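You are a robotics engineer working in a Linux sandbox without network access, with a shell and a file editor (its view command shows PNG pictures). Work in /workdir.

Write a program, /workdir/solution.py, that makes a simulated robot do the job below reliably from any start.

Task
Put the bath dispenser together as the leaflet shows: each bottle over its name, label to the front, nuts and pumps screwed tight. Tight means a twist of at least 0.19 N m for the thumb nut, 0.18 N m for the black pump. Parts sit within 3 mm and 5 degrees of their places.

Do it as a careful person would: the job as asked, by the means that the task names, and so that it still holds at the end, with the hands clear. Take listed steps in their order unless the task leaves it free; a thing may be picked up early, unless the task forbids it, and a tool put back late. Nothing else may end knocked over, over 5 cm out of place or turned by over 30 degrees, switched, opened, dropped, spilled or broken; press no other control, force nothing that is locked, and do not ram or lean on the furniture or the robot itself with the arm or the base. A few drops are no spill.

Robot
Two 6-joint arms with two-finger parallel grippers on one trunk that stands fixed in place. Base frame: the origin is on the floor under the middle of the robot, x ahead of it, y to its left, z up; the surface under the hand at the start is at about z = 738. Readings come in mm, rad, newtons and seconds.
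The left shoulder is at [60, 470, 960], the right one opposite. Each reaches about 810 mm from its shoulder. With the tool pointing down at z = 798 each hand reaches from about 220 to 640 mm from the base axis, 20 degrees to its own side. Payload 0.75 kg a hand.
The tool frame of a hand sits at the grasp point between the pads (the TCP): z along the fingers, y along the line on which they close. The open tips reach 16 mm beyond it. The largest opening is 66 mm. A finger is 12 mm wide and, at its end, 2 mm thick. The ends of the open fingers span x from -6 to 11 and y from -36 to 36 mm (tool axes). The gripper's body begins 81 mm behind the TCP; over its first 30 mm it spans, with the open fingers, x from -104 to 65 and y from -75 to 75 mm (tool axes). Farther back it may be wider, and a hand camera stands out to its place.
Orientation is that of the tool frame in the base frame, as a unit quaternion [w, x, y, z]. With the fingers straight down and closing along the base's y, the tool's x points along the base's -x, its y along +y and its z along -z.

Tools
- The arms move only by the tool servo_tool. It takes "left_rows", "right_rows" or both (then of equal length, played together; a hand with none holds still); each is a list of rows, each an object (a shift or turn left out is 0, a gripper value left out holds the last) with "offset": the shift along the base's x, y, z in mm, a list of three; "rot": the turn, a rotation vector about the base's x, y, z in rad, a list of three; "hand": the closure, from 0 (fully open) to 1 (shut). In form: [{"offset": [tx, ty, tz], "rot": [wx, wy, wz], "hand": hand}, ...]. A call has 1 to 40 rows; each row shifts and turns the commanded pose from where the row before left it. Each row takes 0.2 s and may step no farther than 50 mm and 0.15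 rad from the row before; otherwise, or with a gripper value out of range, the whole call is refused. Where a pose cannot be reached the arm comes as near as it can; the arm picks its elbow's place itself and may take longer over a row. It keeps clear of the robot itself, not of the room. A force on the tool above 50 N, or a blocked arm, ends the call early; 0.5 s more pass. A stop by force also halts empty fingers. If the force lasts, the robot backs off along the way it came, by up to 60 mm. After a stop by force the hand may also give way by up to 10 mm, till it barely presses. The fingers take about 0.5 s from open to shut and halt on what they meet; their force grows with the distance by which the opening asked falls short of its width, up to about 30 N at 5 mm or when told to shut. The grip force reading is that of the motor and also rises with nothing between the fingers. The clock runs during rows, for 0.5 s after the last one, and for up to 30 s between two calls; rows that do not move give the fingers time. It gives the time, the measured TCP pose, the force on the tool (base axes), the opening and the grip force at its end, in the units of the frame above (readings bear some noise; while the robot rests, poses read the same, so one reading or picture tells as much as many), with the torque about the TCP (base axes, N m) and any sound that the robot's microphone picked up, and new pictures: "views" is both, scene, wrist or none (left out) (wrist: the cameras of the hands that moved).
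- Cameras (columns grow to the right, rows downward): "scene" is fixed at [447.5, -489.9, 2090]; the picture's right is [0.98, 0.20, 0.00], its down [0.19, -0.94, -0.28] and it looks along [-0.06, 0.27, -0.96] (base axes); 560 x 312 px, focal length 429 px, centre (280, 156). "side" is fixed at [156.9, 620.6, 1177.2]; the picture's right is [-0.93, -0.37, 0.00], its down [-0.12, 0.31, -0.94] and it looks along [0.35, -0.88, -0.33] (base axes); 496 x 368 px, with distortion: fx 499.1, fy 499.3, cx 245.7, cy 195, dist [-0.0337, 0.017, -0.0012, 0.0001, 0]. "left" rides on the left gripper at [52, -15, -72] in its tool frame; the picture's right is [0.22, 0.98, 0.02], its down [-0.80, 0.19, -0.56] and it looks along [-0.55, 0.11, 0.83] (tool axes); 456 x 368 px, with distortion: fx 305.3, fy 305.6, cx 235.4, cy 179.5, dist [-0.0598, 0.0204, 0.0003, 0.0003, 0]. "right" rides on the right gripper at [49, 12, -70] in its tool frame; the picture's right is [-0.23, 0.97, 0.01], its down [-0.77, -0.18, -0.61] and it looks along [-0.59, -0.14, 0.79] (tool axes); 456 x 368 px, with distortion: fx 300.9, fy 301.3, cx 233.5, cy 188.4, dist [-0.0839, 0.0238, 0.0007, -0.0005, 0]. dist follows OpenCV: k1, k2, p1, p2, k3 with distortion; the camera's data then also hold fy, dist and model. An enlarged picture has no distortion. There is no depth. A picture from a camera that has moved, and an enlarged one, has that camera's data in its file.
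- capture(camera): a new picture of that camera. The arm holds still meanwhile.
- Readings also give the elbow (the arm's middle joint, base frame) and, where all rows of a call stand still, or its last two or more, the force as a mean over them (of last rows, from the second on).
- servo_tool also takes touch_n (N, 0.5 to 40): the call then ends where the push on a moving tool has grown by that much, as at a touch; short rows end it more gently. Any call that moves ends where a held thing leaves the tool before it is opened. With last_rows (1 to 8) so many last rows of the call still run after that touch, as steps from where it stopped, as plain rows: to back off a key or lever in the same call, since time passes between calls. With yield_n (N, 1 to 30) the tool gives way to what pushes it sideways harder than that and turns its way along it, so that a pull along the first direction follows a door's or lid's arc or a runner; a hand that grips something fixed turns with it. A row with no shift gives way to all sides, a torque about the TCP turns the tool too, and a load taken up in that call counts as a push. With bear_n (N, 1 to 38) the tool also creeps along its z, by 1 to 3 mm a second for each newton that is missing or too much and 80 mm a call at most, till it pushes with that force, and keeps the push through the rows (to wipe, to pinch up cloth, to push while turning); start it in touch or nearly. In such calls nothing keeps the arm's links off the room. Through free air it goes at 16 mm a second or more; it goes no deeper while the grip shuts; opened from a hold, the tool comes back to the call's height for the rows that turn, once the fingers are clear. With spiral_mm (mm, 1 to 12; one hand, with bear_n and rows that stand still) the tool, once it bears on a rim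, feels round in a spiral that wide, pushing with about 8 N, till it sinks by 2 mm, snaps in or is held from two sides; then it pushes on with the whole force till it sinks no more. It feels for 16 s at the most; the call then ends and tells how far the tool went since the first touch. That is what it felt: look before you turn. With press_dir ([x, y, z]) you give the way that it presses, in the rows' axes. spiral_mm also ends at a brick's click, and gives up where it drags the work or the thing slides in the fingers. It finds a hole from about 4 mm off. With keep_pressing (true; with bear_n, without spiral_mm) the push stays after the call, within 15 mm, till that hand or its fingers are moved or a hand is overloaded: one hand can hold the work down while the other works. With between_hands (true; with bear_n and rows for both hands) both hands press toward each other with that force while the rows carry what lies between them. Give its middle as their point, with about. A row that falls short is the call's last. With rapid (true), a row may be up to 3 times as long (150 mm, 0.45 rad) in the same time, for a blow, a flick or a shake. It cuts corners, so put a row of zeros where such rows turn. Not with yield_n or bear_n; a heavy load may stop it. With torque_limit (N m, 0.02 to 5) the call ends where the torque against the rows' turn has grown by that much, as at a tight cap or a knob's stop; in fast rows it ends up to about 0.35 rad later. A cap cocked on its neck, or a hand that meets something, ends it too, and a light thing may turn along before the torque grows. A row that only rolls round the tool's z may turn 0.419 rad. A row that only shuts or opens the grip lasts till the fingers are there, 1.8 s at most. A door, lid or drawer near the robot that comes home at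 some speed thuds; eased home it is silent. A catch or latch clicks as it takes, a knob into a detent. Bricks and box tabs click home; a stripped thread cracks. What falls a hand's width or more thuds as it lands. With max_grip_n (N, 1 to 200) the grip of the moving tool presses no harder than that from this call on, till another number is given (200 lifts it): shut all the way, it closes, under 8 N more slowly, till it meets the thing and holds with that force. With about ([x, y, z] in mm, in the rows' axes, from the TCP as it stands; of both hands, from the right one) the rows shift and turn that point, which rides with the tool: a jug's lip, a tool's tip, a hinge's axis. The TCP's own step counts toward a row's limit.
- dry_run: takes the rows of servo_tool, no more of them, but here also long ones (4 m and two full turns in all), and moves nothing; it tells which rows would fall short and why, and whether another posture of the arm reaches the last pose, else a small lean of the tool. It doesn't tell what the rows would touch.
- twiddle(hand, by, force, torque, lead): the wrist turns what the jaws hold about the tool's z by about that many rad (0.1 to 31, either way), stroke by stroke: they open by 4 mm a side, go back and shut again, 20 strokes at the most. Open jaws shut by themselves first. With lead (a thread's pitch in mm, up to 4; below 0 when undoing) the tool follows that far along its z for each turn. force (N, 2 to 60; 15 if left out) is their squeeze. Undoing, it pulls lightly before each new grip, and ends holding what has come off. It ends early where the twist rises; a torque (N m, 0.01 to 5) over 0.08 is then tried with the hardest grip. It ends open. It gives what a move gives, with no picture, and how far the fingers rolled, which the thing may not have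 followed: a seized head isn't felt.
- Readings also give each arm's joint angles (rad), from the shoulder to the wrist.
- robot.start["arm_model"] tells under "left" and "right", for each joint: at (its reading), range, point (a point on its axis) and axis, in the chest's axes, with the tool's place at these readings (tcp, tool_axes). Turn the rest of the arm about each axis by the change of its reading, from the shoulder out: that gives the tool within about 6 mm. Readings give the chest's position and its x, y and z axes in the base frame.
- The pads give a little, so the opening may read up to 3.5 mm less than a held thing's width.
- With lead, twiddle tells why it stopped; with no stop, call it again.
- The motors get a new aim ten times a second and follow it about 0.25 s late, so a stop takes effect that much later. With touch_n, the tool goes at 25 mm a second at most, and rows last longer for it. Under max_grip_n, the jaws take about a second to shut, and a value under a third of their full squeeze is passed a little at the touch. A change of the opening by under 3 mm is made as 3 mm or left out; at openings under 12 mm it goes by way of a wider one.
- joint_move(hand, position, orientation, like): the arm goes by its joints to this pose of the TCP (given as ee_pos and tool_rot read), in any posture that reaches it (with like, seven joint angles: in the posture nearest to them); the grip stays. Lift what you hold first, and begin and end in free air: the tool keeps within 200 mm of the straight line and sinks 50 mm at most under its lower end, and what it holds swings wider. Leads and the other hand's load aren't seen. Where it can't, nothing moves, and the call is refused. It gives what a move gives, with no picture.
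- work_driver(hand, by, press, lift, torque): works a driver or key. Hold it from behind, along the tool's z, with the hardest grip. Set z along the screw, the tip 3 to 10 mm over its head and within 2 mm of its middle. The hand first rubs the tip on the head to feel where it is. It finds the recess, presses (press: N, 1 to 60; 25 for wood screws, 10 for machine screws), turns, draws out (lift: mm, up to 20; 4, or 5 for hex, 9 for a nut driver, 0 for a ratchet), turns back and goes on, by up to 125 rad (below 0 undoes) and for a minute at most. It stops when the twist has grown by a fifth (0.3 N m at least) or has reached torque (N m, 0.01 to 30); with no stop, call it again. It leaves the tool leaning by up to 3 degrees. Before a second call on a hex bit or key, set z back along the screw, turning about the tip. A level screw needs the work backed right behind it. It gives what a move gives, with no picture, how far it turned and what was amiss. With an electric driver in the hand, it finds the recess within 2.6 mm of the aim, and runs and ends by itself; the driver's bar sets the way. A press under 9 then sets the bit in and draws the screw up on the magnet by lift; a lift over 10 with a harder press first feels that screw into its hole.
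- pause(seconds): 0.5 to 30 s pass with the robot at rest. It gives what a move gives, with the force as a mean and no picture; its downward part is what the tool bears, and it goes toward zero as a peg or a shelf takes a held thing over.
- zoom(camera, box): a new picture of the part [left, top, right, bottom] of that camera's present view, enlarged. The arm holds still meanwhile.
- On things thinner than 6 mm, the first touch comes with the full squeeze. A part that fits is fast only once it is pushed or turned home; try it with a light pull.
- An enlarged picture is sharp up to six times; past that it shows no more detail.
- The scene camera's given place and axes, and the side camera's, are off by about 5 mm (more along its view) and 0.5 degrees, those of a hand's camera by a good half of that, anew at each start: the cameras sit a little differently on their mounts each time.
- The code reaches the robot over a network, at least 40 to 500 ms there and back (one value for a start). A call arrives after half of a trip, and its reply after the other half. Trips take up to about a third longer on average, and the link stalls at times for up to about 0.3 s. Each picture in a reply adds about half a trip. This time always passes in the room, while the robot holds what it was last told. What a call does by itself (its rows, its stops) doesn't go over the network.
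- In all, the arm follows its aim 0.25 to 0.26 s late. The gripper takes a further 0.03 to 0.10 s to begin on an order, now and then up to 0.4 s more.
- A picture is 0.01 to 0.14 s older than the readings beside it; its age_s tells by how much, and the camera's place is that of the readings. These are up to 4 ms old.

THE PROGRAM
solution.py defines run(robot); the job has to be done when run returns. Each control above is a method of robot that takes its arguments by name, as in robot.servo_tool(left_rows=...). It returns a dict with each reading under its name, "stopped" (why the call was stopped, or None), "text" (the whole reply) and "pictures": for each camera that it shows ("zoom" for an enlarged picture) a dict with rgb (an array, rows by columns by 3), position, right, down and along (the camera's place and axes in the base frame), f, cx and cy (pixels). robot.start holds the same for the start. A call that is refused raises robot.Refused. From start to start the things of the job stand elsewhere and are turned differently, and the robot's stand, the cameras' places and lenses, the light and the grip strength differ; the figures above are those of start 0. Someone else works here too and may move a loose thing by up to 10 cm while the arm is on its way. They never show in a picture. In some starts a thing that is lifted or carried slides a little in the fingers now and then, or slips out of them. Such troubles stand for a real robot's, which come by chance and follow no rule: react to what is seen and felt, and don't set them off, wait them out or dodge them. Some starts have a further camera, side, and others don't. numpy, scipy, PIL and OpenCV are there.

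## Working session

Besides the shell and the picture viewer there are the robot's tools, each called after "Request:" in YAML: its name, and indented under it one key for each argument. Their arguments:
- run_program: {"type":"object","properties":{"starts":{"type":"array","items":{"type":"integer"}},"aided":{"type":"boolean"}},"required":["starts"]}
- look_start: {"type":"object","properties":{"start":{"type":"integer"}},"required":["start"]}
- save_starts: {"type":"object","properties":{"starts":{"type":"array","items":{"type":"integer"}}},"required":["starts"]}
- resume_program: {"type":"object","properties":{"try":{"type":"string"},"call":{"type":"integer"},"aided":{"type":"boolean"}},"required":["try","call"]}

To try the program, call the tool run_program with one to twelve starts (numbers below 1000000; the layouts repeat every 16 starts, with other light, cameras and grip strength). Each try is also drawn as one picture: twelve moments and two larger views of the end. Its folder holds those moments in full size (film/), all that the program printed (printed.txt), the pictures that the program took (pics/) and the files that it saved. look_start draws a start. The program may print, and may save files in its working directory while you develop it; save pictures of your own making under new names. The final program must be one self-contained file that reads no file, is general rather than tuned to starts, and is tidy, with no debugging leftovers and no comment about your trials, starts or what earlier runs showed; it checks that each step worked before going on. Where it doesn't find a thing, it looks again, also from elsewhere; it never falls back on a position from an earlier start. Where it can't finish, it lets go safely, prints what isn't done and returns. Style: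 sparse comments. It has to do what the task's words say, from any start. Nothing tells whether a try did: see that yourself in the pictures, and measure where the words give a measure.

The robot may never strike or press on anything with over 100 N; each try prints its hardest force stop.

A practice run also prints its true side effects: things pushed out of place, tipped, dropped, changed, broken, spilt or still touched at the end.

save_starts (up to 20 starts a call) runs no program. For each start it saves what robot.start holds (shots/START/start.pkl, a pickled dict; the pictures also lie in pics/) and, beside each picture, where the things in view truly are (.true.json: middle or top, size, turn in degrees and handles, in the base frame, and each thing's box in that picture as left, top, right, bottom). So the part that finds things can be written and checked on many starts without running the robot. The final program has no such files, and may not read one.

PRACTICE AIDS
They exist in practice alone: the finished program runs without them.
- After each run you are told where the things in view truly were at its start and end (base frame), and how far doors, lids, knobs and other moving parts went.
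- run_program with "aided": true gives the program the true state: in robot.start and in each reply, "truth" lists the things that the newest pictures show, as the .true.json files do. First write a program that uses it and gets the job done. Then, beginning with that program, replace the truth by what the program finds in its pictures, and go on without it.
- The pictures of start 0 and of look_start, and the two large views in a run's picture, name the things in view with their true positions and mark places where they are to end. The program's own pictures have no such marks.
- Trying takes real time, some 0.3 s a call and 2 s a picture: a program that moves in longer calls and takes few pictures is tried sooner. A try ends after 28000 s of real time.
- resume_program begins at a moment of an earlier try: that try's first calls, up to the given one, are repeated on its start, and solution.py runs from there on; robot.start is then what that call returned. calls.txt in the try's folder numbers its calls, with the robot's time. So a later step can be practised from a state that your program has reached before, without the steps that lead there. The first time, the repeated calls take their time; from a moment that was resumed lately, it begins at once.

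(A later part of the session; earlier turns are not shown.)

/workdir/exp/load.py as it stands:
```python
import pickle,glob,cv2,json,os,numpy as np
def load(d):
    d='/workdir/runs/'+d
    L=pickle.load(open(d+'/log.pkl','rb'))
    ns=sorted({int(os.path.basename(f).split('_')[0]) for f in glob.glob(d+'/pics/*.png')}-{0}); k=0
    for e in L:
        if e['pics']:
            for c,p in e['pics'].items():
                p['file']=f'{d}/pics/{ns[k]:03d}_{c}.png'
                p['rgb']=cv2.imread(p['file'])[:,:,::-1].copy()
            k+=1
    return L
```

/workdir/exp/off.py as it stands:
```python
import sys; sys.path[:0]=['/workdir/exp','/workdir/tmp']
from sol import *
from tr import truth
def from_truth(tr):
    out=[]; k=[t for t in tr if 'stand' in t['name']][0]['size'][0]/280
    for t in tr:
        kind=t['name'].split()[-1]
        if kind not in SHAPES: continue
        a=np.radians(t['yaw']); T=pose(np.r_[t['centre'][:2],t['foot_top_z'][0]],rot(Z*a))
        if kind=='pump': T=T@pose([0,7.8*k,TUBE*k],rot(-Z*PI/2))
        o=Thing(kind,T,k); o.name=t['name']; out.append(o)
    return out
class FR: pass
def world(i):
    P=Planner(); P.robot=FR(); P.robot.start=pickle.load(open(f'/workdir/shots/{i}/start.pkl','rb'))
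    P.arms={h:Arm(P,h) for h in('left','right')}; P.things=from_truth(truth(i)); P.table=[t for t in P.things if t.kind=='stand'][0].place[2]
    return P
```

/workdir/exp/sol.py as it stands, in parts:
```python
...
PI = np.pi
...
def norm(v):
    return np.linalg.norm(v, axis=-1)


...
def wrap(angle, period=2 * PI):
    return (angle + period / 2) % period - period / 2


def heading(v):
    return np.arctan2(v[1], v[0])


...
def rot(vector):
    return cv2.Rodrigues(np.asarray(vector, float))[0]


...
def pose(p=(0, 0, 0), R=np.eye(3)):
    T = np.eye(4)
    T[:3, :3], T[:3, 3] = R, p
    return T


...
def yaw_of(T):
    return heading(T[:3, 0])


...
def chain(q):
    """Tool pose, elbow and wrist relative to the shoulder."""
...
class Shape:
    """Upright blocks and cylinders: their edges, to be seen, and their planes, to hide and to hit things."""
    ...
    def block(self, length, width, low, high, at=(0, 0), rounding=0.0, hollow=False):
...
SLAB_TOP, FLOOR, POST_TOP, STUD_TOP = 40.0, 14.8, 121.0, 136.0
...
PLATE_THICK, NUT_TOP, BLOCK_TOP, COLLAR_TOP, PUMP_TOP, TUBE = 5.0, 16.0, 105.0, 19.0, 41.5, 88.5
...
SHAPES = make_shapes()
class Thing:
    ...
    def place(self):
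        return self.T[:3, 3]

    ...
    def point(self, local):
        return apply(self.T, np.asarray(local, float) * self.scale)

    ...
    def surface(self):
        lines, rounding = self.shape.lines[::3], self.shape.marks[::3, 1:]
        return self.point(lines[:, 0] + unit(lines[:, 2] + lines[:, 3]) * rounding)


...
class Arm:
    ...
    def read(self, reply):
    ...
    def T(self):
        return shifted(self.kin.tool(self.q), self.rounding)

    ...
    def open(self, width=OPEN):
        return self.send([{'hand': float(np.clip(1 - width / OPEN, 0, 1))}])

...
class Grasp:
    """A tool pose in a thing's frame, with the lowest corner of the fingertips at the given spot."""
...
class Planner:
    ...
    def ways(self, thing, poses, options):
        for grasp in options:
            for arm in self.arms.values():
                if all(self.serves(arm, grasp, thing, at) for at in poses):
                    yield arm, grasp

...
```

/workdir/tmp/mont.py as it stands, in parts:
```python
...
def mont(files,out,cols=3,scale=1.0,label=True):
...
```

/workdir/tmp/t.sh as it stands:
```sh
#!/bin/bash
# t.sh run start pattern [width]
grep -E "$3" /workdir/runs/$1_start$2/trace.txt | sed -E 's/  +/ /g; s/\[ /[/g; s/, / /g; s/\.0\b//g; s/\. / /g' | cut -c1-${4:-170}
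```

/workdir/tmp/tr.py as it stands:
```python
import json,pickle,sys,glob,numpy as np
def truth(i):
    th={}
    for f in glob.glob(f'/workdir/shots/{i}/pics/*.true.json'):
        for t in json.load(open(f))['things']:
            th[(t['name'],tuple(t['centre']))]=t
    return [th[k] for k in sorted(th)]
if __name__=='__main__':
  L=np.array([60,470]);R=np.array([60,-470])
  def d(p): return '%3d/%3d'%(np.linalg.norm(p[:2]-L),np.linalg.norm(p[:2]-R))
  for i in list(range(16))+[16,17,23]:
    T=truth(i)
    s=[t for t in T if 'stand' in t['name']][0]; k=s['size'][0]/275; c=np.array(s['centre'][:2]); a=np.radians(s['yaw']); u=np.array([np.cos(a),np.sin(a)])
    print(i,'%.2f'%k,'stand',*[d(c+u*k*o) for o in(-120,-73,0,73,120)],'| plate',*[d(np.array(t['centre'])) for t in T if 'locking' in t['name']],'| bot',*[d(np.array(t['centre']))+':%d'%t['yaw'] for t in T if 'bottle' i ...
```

```bash
cd /workdir && for s in 5 10; do echo == $s; tmp/t.sh 016 $s 'sweeps|stroke|after|step|screwed|seen|pump' 190 | grep -v 'init\|PECK' | head -48; done; echo == 13;  tmp/t.sh 016 13 '.' 150 | grep -v 'init' | head -34
```

```text
== 5
189 296 look pump right 0 30.27 (0.81 180) [0 -0.3 0 -0 0 -0.1]
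206 319 spy pic#82 [('ack pump' [467 -116 943] -20 0 [881 1004])]
216 345 spy pic#87 [('ack pump' [465 -117 853] -17 1 [791 915])]
225 353 spy pic#92 [('ack pump' [465 -116 853] -17 0 [791 915])]
225 353 sweeps right 0 335
230 364 seen (0.76 145) [0.1 -0.1 -0.7 0 0 -0.9] z 136.73
234 379 stroke 0 225 of 225 [0.02] 29.1 28.9 [8.5 7 -5.5] [0.21 -0.74 -1.18]
242 396 seen (0.88 147) [-0 -0.1 2.2 0 -0 1.6] z 137.05
249 419 stroke 1 330 of 330 [0.01] 29.1 29.1 [16.2 11.9 -0.3] [0.35 0.39 -2.49]
257 435 seen (0.89 144) [-0 -0.1 -0.8 0 -0 1.3] z 133.26
261 445 stroke 2 79 of 330 [-0.08] 29.1 29.1 [11.5 10.1 5.7] [0.81 0.06 -0.67]
262 446 after [0.82 0.06 -0.67] [-0.06] [13.1 11.3 4.8]
266 450 step 81 [0.26 0.3 0.27 0.28] 29.1 [0.19 0.13 -0.28]
267 450 spy pic#102 [('ack pump' [475 -111 848] 68 0 [786 910])]
271 455 step 86 [0.21 0.25 0.29 0.26] 29.1 [-0.04 0.17 -0.34]
272 455 spy pic#103 [('ack pump' [474 -112 848] 63 0 [787 910])]
276 460 step 90 [0.35 0.33 0.34 0.36] 29.1 [0.34 0.21 -0.44]
277 460 spy pic#104 [('ack pump' [474 -112 848] 59 0 [787 910])]
280 464 screwed True 1.79
281 464 spy pic#105 [('ack pump' [474 -112 848] 59 0 [786 910])]
284 464 seen (0.79 147) z 132.06
314 510 sweeps right 0 335
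320 523 seen (0.8 130) [0.1 0 0.4 -0 0 0 ] z 131.32
325 542 stroke 0 330 of 330 [0.09] 21.8 21.8 [16.4 9.2 -1.2] [0.08 0.18 -0.65]
331 566 stroke 1 330 of 330 [0.05] 23.1 23.1 [10.5 5.6 -2.6] [0.09 0.28 -0.79]
338 592 stroke 2 330 of 330 [0.03] 23.4 23.4 [10.7 6.3 -4.8] [-0.04 0.15 -0.71]
341 600 seen (0.93 130) [-0 0 0.4 -0 -0 -0 ] z 128.89
345 617 stroke 3 330 of 330 [0.06] 22.1 22.1 [15.9 8.3 -2.7] [0.53 0.1 -0.94]
351 643 stroke 4 330 of 330 [0.05] 23.1 22.9 [13.2 6.8 -2 ] [-0.12 -0 -1.03]
358 666 stroke 5 187 of 330 [-0.17] 23.4 23.4 [1.2 0.5 0 ] [0.18 0.38 -0.52]
359 666 after [0.18 0.38 -0.52] [-0.16] [-0.3 0.6 0.1]
363 671 step 189 [0.33 0.31 0.29 0.25] 23.4 [0.29 0.36 -0.38]
367 675 screwed True 5.1
371 675 seen (0.87 131) z 126.67
== 10
144 210 look pump right 0.61 33.64 (0.7 303) [-0.1 -0.1 0.2 -0 -0 0.7]
163 234 spy pic#64 [('ack pump' [488 -39 948] 26 1 [879 1017])]
184 274 spy pic#69 [('ack pump' [488 -41 854] 26 3 [784 925])]
193 282 spy pic#74 [('ack pump' [487 -40 853] 26 0 [784 921])]
193 282 sweeps right 0.35 115
198 286 seen (0.72 140) [0 0.1 -1.2 -0 0 1.3] z 137.64
204 299 stroke 0 110 of 110 [-0.06] 31.5 31.5 [-14.1 -20.7 -1.7] [0.78 0.4 -0.72]
211 306 seen (0.77 154) [-0 0.2 1 -0 -0 -2.5] z 137.68
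215 314 stroke 1 40 of 40 [0.02] 31.8 31.8 [-11.6 -16.7 0.4] [0.38 0.78 -0.48]
222 324 seen (0.79 155) [-0 -0 -0.3 0 -0 -3.3] z 137.08
227 338 stroke 2 110 of 110 [0.03] 32.2 32.2 [-16.6 -22.6 -0.5] [0.12 1.36 -0.68]
234 347 seen (0.73 152) [0.1 -0.1 -0.1 0 0 4.7] z 136.09
238 355 stroke 3 90 of 90 [-0.04] 32.2 32.2 [-14.5 -19.8 -2.4] [-0.19 -0.31 -0.81]
245 362 seen (0.8 154) [0.1 -0.1 0.9 0 0 -2.9] z 136.24
258 378 stroke 4 5 of 5 [0.06] 32.2 32.2 [-15.9 -21.6 -1.1] [0.02 -0.2 -0.16]
265 388 seen (0.78 138) [0 0.1 -0.5 -0 0 3.7] z 135.69
269 397 stroke 5 110 of 110 [-0.02] 31.5 31.5 [-14.8 -19.8 -0.9] [-1.04 -0.14 -0.81]
276 404 seen (0.67 153) [-0 0.1 -1.5 -0 -0 -0.4] z 133.37
280 412 stroke 6 45 of 45 [0.01] 31.8 31.8 [-15.2 -20.5 1 ] [0.8 0.09 -0.07]
287 422 seen (0.71 154) [0.1 0.1 0.4 -0 0 -4.6] z 133.4
291 432 stroke 7 110 of 110 [-0.02] 32.2 31.8 [-12.8 -17.8 0.9] [1.53 -0.72 -0.79]
298 442 seen (0.76 153) [0 -0.1 0.4 0 0 4.6] z 132.93
302 453 stroke 8 94 of 95 [0.12] 31.8 31.8 [-13.2 -18.5 -0.1] [0.28 -0.56 -0.72]
309 459 seen (0.83 153) [0.1 -0.1 0.6 0 0 -1.6] z 132.78
315 467 stroke 9 5 of 5 [0.12] 31.5 31.5 [-14.7 -20 0.2] [0.18 0.19 -0.65]
322 477 seen (0.76 141) [0 0 -0.6 -0 0 0.3] z 132.16
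331 488 stroke 10 0 of 110 [0.08] 31.5 31.5 [-20.5 -16.3 -2.7] [-0.6 -0.44 0.09]
332 489 after [-0.62 -0.45 0.08] [0.03] [-20.5 -17.8 -2.4]
336 494 step 4 [0.05 0.08 0.09 0.09] 31.5 [0.13 0.18 -0.1 ]
337 494 spy pic#108 [('ack pump' [486 -39 847] 24 0 [778 915])]
341 498 step 6 [0.55 0.57 0.57 0.54] 31.5 [0.11 0.51 -0.25]
342 498 spy pic#109 [('ack pump' [485 -39 846] 24 0 [778 915])]
345 502 screwed True 2.01
346 502 spy pic#110 [('ack pump' [486 -39 846] 24 0 [778 915])]
349 502 seen (0.79 137) z 132.31
380 546 sweeps right 0 330
386 560 seen (0.36 126) [-0 -0 1.7 0 -0 -0 ] z 133.23
394 582 stroke 0 325 of 325 [-0.] 0 0 [12 8.4 -2.5] [2.26 1.42 0.74]
397 586 screwed False 0.9
401 586 seen (0.28 123) z 136.39
== 13
84 122 stand (0.72 8755) 1.02 1.02
88 134 look bottle left 0 50.97 (0.79 259) [-0.1 -0.4 0.1 -0 0 2 ]
90 138 settle 2.2 -4.7
91 139 settle 1.5 0.4
92 140 settle 1.4 0.6
93 141 gripped 49.1 [-1.1 -0.5 0.5 0.2 0 0.4]
94 144 lifted 49.1 [1.8 -1.5 -10.8]
96 144 inhand (0.84 233) [0.8 0.4 -0.1 0.1 0.3 -0 ] tilt 1.07
97 150 settle 1.4 -18.5
98 151 settle 1.7 -4.4
99 152 settle 1.9 -4.2
100 154 settle 2.7 -4.1
101 155 settle 2.7 -4.1
102 156 settle 2.6 -4.1
103 157 settle 2.7 -4.1
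104 158 settle 2.6 -4.1
105 159 settle 2.6 -4.1
106 160 settle 0.5 -4.2
109 165 opened [-19.9 -2.8 12.3 -1.7 3.4 0.4]
113 168 placed (0.31 258) [-0.8 0.2 0.5 -0 0 2.8]
114 168 spy pic#39 [('r bottle' [319 33 814] -89 0 [746 882])]
119 183 look bottle right 0.09 50.97 (0.35 357) [-0.9 -1.4 0 -0 0 3.9]
121 187 settle 8.3 -21.3
122 188 settle 11.8 -20.7
123 190 settle 9.6 -20.4
124 191 !! stopped in row 4 (right hand): the force on the tool passed its limit at 50 N (the readings are from after the stop); the commanded pose is
125 193 settle 10 -21.3
126 195 settle 8.3 -21.2
127 196 settle 11 -20.4
128 198 !! stopped in row 4 (right hand): the force on the tool passed its limit at 50 N (the readings are from after the stop); the commanded pose is
129 200 settle 10.3 -21.3
130 202 settle 7.5 -21.1
131 203 settle 10.2 -20.5
132 205 !! stopped in row 4 (right hand): the force on the tool passed its limit at 50 N (the readings are from after the stop); the commanded pose is
```

```bash
cd /workdir && cat > tmp/q.py <<'E'
import sys; sys.path[:0]=['/workdir/exp']
from off import *
run,h,lo,hi=sys.argv[1],sys.argv[2],int(sys.argv[3]),int(sys.argv[4])
L=pickle.load(open(f'runs/{run}/log.pkl','rb'))
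for e in L[lo-1:hi]:
    if e['name']=='zoom': continue
    r=e['r']; q=np.array(r[h+'_joint angles'])[[0,1,3,4,5,6]]; print(e['n'],q,norm(chain(q)[2]).round(),r[h+'_ee_pos'],r[h+'_contact_force'],r[h+'_grip_width'],r['stopped'] or '')
E
python3 tmp/q.py 016_start13 left 96 110; ls runs/016_start13/pics | tail -70 | head -30 | tr '\n' ' '; cat tmp/mont.py
```

```text
97 [ 1.06  0.69  1.17 -0.05  1.28 -0.5 ] 536.0 [324.2, 16.5, 869.4] [1.6, -1.7, 1.5] 49.1 
98 [ 1.06  0.7   1.19 -0.03  1.25 -0.52] 532.0 [321.6, 16.9, 855.3] [0.8, -2.9, 7.3] 49.1 
99 [ 1.06  0.7   1.19 -0.03  1.24 -0.51] 532.0 [322.1, 16.0, 855.1] [-1.3, 1.2, 10.6] 49.1 
100 [ 1.06  0.7   1.19 -0.03  1.24 -0.51] 532.0 [323.0, 15.0, 855.0] [-3.1, 4.5, 13.6] 49.1 
101 [ 1.06  0.7   1.19 -0.03  1.24 -0.51] 533.0 [323.2, 14.9, 855.0] [-7.1, 9.5, 14.8] 49.1 
102 [ 1.06  0.7   1.19 -0.03  1.24 -0.51] 533.0 [323.3, 15.0, 855.0] [2.9, -8.5, 22.3] 49.1 
103 [ 1.06  0.7   1.19 -0.03  1.24 -0.51] 533.0 [323.3, 15.0, 855.0] [1.7, -5.7, 22.7] 49.1 
104 [ 1.06  0.7   1.19 -0.03  1.24 -0.51] 533.0 [323.3, 15.1, 855.0] [0.8, -5.1, 23.2] 49.1 
105 [ 1.06  0.7   1.19 -0.03  1.24 -0.51] 533.0 [323.3, 15.1, 855.0] [-0.4, -5.0, 26.3] 49.1 
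106 [ 1.06  0.7   1.19 -0.03  1.25 -0.52] 533.0 [323.4, 17.1, 855.1] [-9.6, 11.9, 26.7] 49.2 
107 [ 1.05  0.71  1.19 -0.03  1.25 -0.52] 533.0 [323.5, 17.0, 855.0] [-2.8, -1.5, 34.3] 49.1 
108 [ 1.04  0.71  1.18 -0.03  1.32 -0.52] 534.0 [323.3, 31.8, 855.1] [-7.1, 11.5, 3.2] 49.1 
109 [ 1.04  0.71  1.18 -0.03  1.32 -0.52] 534.0 [323.5, 31.5, 855.0] [0.4, -1.0, -0.2] 66.0 
110 [ 1.04  0.68  1.09 -0.03  1.46 -0.52] 547.0 [324.9, 31.8, 898.0] [0.2, -0.4, -7.3] 66.0 
034_zoom.json 034_zoom.png 038_zoom.json 038_zoom.png 042_zoom.json 042_zoom.png 045_zoom.json 045_zoom.png 049_zoom.json 049_zoom.png 053_zoom.json 053_zoom.png 056_zoom.json 056_zoom.png 061_zoom.json 061_zoom.png 065_zoom.json 065_zoom.png 069_zoom.json 069_zoom.png 073_zoom.json 073_zoom.png 076_zoom.json 076_zoom.png 080_zoom.json 080_zoom.png 084_zoom.json 084_zoom.png 087_zoom.json 087_zoom.png import cv2,numpy as np,sys,os
def mont(files,out,cols=3,scale=1.0,label=True):
    ims=[cv2.imread(f) if isinstance(f,str) else f for f in files]
    if scale!=1: ims=[cv2.resize(i,None,fx=scale,fy=scale,interpolation=cv2.INTER_CUBIC if scale>1 else cv2.INTER_AREA) for i in ims]
    H=max(i.shape[0] for i in ims);W=max(i.shape[1] for i in ims)
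    rows=(len(ims)+cols-1)//cols
    o=np.zeros((rows*H,min(cols,len(ims))*W,3),np.uint8)
    for k,i in enumerate(ims):
        r,c=divmod(k,cols);o[r*H:r*H+i.shape[0],c*W:c*W+i.shape[1]]=i
        if label and isinstance(files[k],str): cv2.putText(o,os.path.basename(files[k])[:-4],(c*W+2,r*H+12),0,0.4,(0,255,255),1)
    cv2.imwrite(out,o)
if __name__=='__main__':
    mont(sys.argv[3:],'/workdir/tmp/m.png',int(sys.argv[1]),float(sys.argv[2]))
```

```bash
cd /workdir && cat > tmp/p.py <<'E'
# p.py run cols scale call numbers... -> tmp/m.png
import sys; sys.path[:0]=['/workdir/exp','/workdir/tmp']
from load import *; from mont import mont
L=load(sys.argv[1]); ims=[]
for n in sys.argv[4:]:
    for p in L[int(n)-1]['pics'].values():
        im=p['rgb'][:,:,::-1].copy(); cv2.putText(im,n,(2,14),0,.5,(0,255,255),1); ims.append(im)
mont(ims,'/workdir/tmp/m.png',int(sys.argv[2]),float(sys.argv[3]))
E
python3 tmp/p.py 016_start13 3 0.8 112 113 114; grep -n 'stand\|init' runs/016_start13/trace.txt | head -12 | cut -c1-120
```

```text
1:84 122 stand (0.72, 8755) 1.02 1.02
2:84 122 init bottle (0.49, 2290) [5.2 2.2 0.2 0.  0.  0.2]
3:84 122 init bottle (0.46, 2721) [ 3.8  2.7  0.1 -0.   0.  -1.3]
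4:84 122 init bottle (0.57, 1602) [ 3.3 -1.7  0.2  0.   0.   0. ]
5:84 122 init plate (0.56, 4326) [-5.3 -1.  -0.1  0.   0.  -0.6]
6:84 122 init nut (0.54, 895) [ 2.4  3.6 -0.1 -0.   0.  -1.2]
7:84 122 init nut (0.52, 808) [ 2.4 -5.7 -0.1  0.   0.  -0.2]
8:84 122 init pump (0.64, 508) [ 4.7 -2.7  0.1 -0.  -0.  -0.6]
9:84 122 init pump (0.57, 531) [ 5.6 -3.2  0.3 -0.  -0.   0.3]
10:84 122 init pump (0.59, 433) [ 6.2 -2.8  0.1 -0.  -0.  -0.4]
11:84 122 init block (0.74, 1764) [-2.9 -5.9  0.1 -0.   0.  -0.2]
50:142 219 stand (0.74, 902) [-0.2  0.   0.1 -0.  -0.   0.1]
```

View /workdir/tmp/m.png

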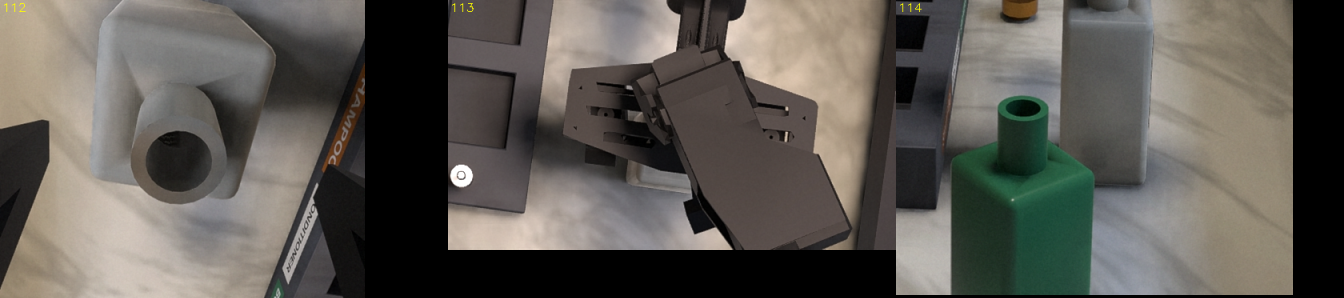

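```bash
cd /workdir
python3 - <<'E'
s=open('exp/off.py').read()
s=s.replace("        o=Thing(kind,T,k); o.name=t['name']; out.append(o)\n","""        if kind=='block': T=T@pose(R=rot(Z*PI/2))
        o=Thing(kind,T,k); o.name=t['name']; out.append(o)
    if not any(t.kind=='block' for t in out):
        p=np.array([t.place for t in out if t.kind=='pump']); out.append(Thing('block',pose(p.mean(0)-Z*k*BLOCK_TOP,rot(Z*heading(p[2]-p[0]))),k)); out[-1].name='block'
""")
open('exp/off.py','w').write(s)
E
cat > tmp/map.py <<'E'
import sys; sys.path[:0]=['/workdir/exp']
from off import *
ims=[]
for i in range(16):
    P=world(i); im=np.full((270,400,3),255,np.uint8); px=lambda p:(int(200-p[1]/3),int(290-p[0]/3))
    for a in P.arms.values():
        for r,c in((590,(200,200,200)),(680,(230,230,230))): cv2.circle(im,px(a.kin.shoulder),int(r/3),c)
    for t in P.things:
        h=cv2.convexHull(np.array([px(p) for p in t.surface()])); cv2.polylines(im,[h],True,dict(stand=(0,0,0),plate=(255,0,0),nut=(0,0,255),pump=(0,0,0),block=(0,128,200),bottle=(0,160,0))[t.kind])
    S=[t for t in P.things if t.kind=='stand'][0]; p=[t for t in P.things if t.kind=='plate'][0]
    cv2.putText(im,'%d k%.2f'%(i,S.scale),(2,14),0,.5,(0,0,0)); cv2.rectangle(im,(0,0),(399,269),(0,0,0)); ims.append(im)
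    print(i,'stand',S.place[:2],round(np.degrees(yaw_of(S.T))),'plate',p.place[:2],round(np.degrees(wrap(yaw_of(p.T)+PI/2,PI)))-90,[(int(norm((p.place-a.kin.shoulder)[:2])),round(np.degrees(wrap(heading(p.place-a.kin.shoulder)-yaw_of(p.T),PI)))) for a in P.arms.values()])
cv2.imwrite('tmp/m.png',np.vstack([np.hstack(ims[i:i+4]) for i in range(0,16,4)]))
E
python3 tmp/map.py
```

```text
0 stand [ 468. -154.] -96 plate [ 595. -132.] -105 [(805, 57), (632, -43)]
1 stand [478. -83.] -107 plate [596. -80.] -97 [(767, 51), (662, -47)]
2 stand [498.   0.] -113 plate [668. -75.] -79 [(816, 37), (725, -68)]
3 stand [481. -64.] -106 plate [602. -56.] -107 [(755, 63), (682, -36)]
4 stand [510. -36.] -82 plate [613.  11.] -73 [(718, 33), (732, -66)]
5 stand [ 468. -108.] -82 plate [ 596. -119.] -88 [(796, 40), (640, -59)]
6 stand [486.  12.] -71 plate [644. -56.] -80 [(785, 38), (715, -65)]
7 stand [530. -18.] -99 plate [655.  85.] -99 [(708, 66), (813, -38)]
8 stand [ 426. -181.] -135 plate [ 532. -263.] -119 [(871, 62), (515, -37)]
9 stand [ 498. -134.] -95 plate [ 630. -190.] -110 [(872, 61), (635, -44)]
10 stand [482. -32.] -86 plate [616.  42.] -92 [(701, 54), (755, -45)]
11 stand [518. -45.] -99 plate [632. -80.] -109 [(793, 65), (692, -37)]
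12 stand [ 441. -167.] -91 plate [ 602. -196.] -103 [(858, 52), (607, -50)]
13 stand [461. -50.] -89 plate [ 587. -117.] -120 [(788, 72), (634, -26)]
14 stand [ 521. -140.] -108 plate [ 590. -244.] -115 [(889, 62), (576, -42)]
15 stand [468.   6.] -96 plate [608.  50.] -92 [(690, 55), (755, -45)]
```

View /workdir/tmp/m.png

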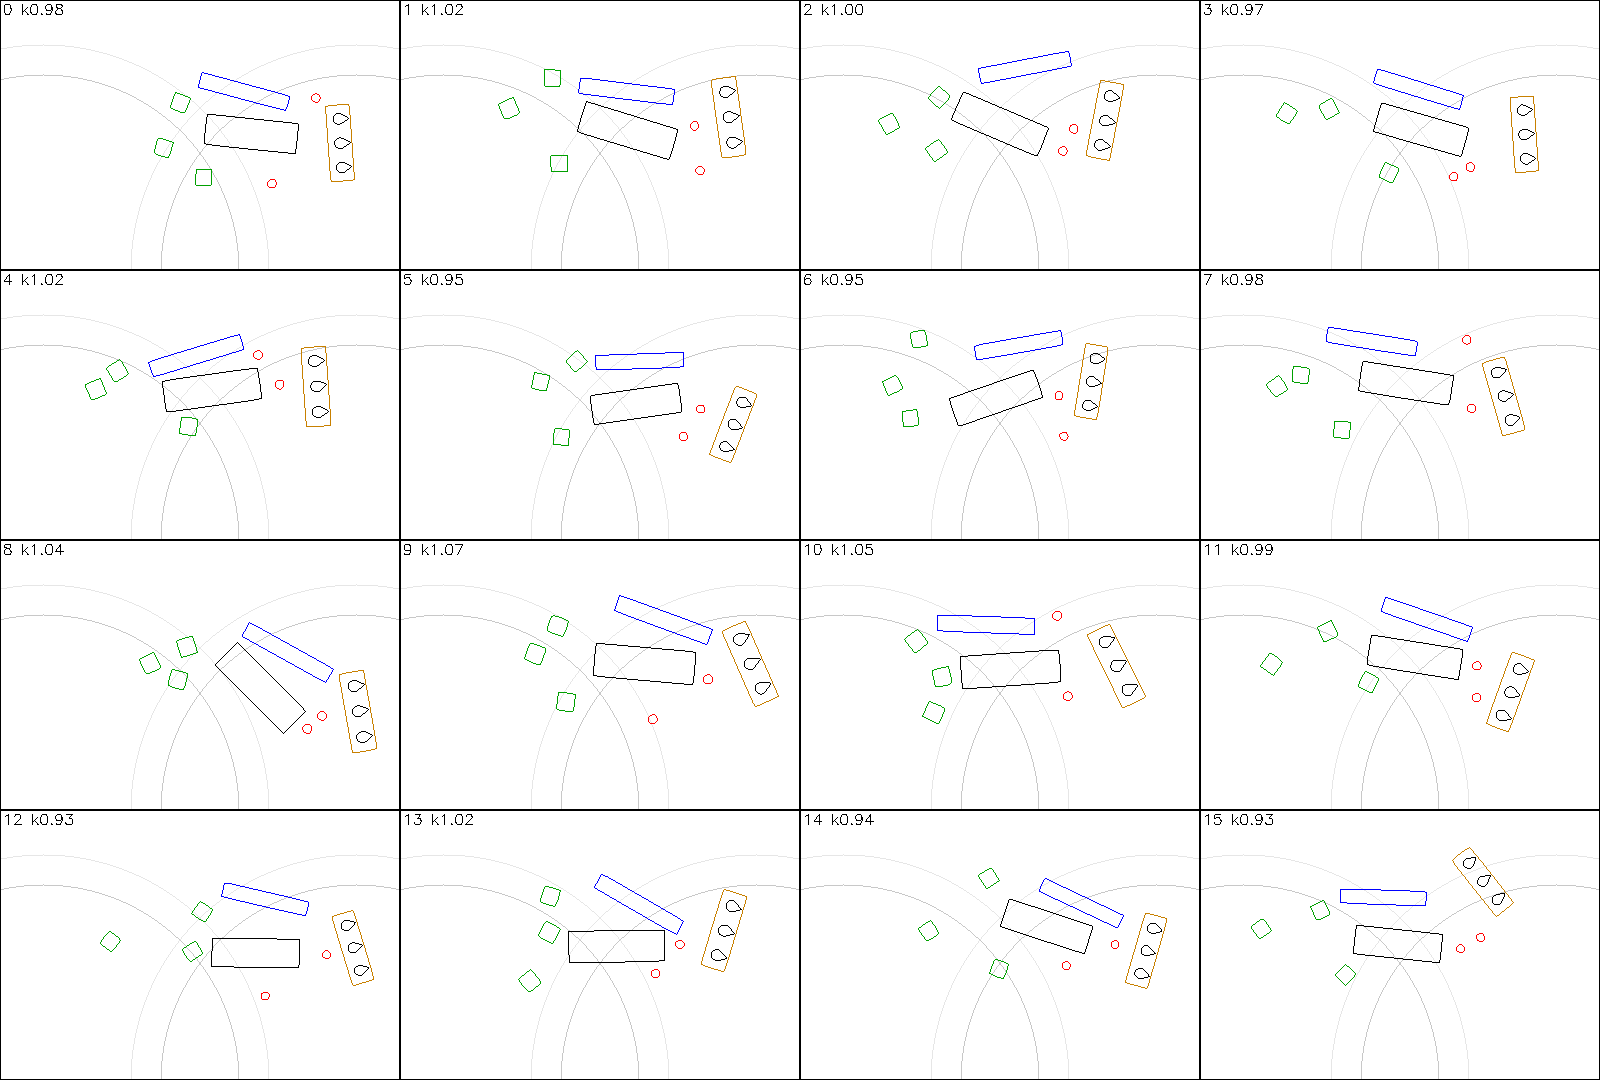

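```bash
cd /workdir && cat > tmp/pl.py <<'E'
import sys; sys.path[:0]=['/workdir/exp']
from off import *
print([t for t in truth(0) if 'rest' in t['name']][0]['size'],[t for t in truth(2) if 'rest' in t['name']][0]['size'])
leans=np.radians(np.arange(-40,51,5))
for i in range(16):
    P=world(i); K=lambda k:[t for t in P.things if t.kind==k]; S=K('stand')[0]; p=K('plate')[0]
    goal=pose(S.point((0,0,POST_TOP)),rot(Z*(yaw_of(p.T)+wrap(yaw_of(S.T)-yaw_of(p.T),PI)))); out=[]
    for filled in (0,1):
        if filled:
            for b,x in zip(K('bottle'),(-72,0,72)): b.T=pose(S.point((x,0,FLOOR)),S.T[:3,:3])
        for name,xs,y0,w,z in(('c',[0],0,44,-2.5),('s36',[-36,36],0,44,-2.5),('s110',[-110,110],0,44,-2.5),('web',[-36,36],PI/2,48,0),('end',[-111,111],PI/2,54,0)):
            G=[]
            for x in xs:
                for y in (0,PI):
                    for l in leans:
                        for s in (-.2,-.1,0,.1,.2):
                            g=Grasp(p,(x,0,z+8*abs(s)*(z<0)),yaw_of(p.T)+y0+y,l,w,s); g.side=s; G.append(g)
            G.sort(key=lambda g:g.cost); p2=p
            if y0: old=SHAPES['plate']; SHAPES['plate']=Shape().block(1,1,0,1)
            r=next(P.ways(p,(p.T,goal) if not y0 else (p.T,),G),None)
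            if y0: SHAPES['plate']=old
            out.append('%s:%-9s'%(name,'%s%d/%d'%(r[0].name[0],round(np.degrees(r[1].lean)),round(np.degrees(r[1].side))) if r else '-'))
        out.append('|')
    print('%2d'%i,*out)
E
python3 tmp/pl.py
```

```text
[125.0, 61.0, 12.0] [132.0, 65.0, 11.0]
 0 c:r25/0     s36:r10/0     s110:r0/0      web:r5/6      end:r0/0      | c:r25/0     s36:r10/0     s110:r0/-6     web:r5/6      end:r0/0      |
 1 c:r35/-6    s36:r30/0     s110:r5/0      web:r20/6     end:r5/0      | c:r-35/6    s36:r30/0     s110:r5/0      web:-         end:r5/0      |
 2 c:-         s36:-         s110:-         web:r50/6     end:r35/0     | c:-         s36:-         s110:-         web:r50/6     end:r35/0     |
 3 c:r35/-6    s36:r30/0     s110:r5/0      web:r30/6     end:r5/0      | c:-         s36:r30/0     s110:r5/0      web:-         end:r5/0      |
 4 c:-         s36:-         s110:-         web:-         end:-         | c:-         s36:-         s110:l25/0     web:-         end:l5/-11    |
 5 c:r25/-6    s36:r15/-6    s110:r-5/0     web:r10/6     end:r5/0      | c:r25/-6    s36:r20/-6    s110:r-5/0     web:r10/6     end:r5/0      |
 6 c:-         s36:-         s110:-         web:r-35/-11  end:r35/-6    | c:-         s36:-         s110:-         web:r-35/-11  end:r35/-6    |
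 7 c:-         s36:-         s110:-         web:-         end:l30/0     | c:-         s36:-         s110:-         web:-         end:l30/0     |
 8 c:r0/0      s36:r0/0      s110:r10/0     web:r25/0     end:r5/6      | c:r0/0      s36:r0/0      s110:r-15/0    web:r25/0     end:r30/0     |
 9 c:r25/0     s36:r10/0     s110:r10/0     web:r10/0     end:r10/-6    | c:r25/0     s36:r10/0     s110:r10/0     web:r10/0     end:r10/-6    |
10 c:-         s36:-         s110:-         web:l30/-11   end:r30/11    | c:-         s36:-         s110:l15/11    web:l30/-11   end:l20/0     |
11 c:-         s36:r40/0     s110:r15/0     web:r30/11    end:r5/6      | c:-         s36:-         s110:r15/0     web:-         end:r5/6      |
12 c:r10/0     s36:r0/0      s110:r0/0      web:r0/-6     end:r0/0      | c:r10/0     s36:r0/0      s110:r0/0      web:r0/-6     end:r0/0      |
13 c:r20/0     s36:r-5/0     s110:-         web:r0/-6     end:r-5/0     | c:r-15/0    s36:r30/0     s110:-         web:r0/6      end:r-5/0     |
14 c:r0/0      s36:r0/0      s110:r0/0      web:r0/6      end:r0/0      | c:r10/6     s36:r15/0     s110:r0/0      web:r0/6      end:r0/0      |
15 c:-         s36:-         s110:-         web:l25/-11   end:r35/11    | c:-         s36:-         s110:l10/11    web:-         end:l20/0     |
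```

```bash
cd /workdir && cat exp/cal_all.py && cat > tmp/ov.py <<'E'
import sys; sys.path[:0]=['/workdir/exp']
from cal_all import *
from off import truth
print({(t['name'][-5:],t['tilt']) for i in range(16) for t in truth(i)})
d=pickle.load(open('tmp/cal7.pkl','rb')); print(type(d),[type(x) for x in d])
E
python3 tmp/ov.py
```

```text
from sol import *
from load import load
sys.path.insert(0,'/workdir/tmp')
from tr import truth
class FA:
    def __init__(s,name): s.name=name; s.side=1 if name=='right' else -1; s.kin=Kinematics(np.array([60,-470.*s.side,960]))
    def read(s,r): s.q=np.array(r[s.name+'_joint angles'])[[0,1,3,4,5,6]]*[s.side,1,1,s.side,1,s.side]
def do(st,d=None):
    L=load(d or f'{8 if st<12 else 9:03d}_start{st}'); arms={h:FA(h) for h in('left','right')}; t=time.time()
    ov=stitched([View(e['pics']['zoom']) for e in L if e['tag']=='tile'])
    gap=cv2.morphologyEx(ov.valid,cv2.MORPH_CLOSE,np.ones((7,7)))-ov.valid
    ov.rgb=cv2.inpaint(ov.rgb,gap,2,cv2.INPAINT_TELEA); ov.valid+=gap
    C=Calibration(ov,arms); V=[];ok=[]
    for e in L:
        if 'left_ee_pos' in e['r']:
            for a in arms.values(): a.read(e['r'])
        if e['name']=='zoom' and e['args']['camera'] in arms:
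            v=View(e['pics']['zoom'],arms[e['args']['camera']]); V.append(v); v.tag=e['tag']
            if e['tag']=='cal': ok.append(C.add(v))
    t1=time.time(); C.solve()
    for v in V: v.T=arms[v.name].kin.camera(v.q,v.given)
    ov.T=C.scene
    z=np.mean([t['foot_top_z'][0] for t in truth(st%16) if 'bottle' in t['name'] or 'nut' in t['name']])
    print(st,''.join('x.'[o] for o in ok),'table err %.1f'%(C.table-z),'slack',np.std([s['slack'] for s in C.sights],0),'max %.1f'%max(norm(s['slack']) for s in C.sights),'|x| %.1f %.1f %.1f'%(norm(C.x),*[norm(a.kin.errors) for a in arms.values()]),'t %.0f %.0f'%(t1-t,time.time()-t1),flush=True)
    return dict(ov=ov,V=V,C=C,arms=arms)
if __name__=='__main__':
    import cal_all
    for st in map(int,sys.argv[1:]): pickle.dump(cal_all.do(st),open(f'/workdir/tmp/cal{st}.pkl','wb'))
{(' rest', 0), ('aflet', 0), ('plate', 0), ('b nut', 0), (' pump', 0), ('stand', 0), ('ottle', 0), ('block', 0)}
<class 'dict'> [<class 'str'>, <class 'str'>, <class 'str'>, <class 'str'>]
```

```bash
cd /workdir && cat > tmp/ov.py <<'E'
import sys; sys.path[:0]=['/workdir/exp']
from cal_all import *
from mont import mont
ims=[]
for i in (7,13):
    d=pickle.load(open(f'tmp/cal{i}.pkl','rb')); ims.append(d['ov'].rgb[:,:,::-1]); print(d['ov'].rgb.shape,d['ov'].eye,d['ov'].f)
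mont(ims,'tmp/m.png',2,0.75)
E
python3 tmp/ov.py
```

```text
(1274, 1111, 3) [ 376.78  307.05 1792.13] 1113.0
(1087, 1112, 3) [ 438.56   95.77 2235.64] 1494.1
```

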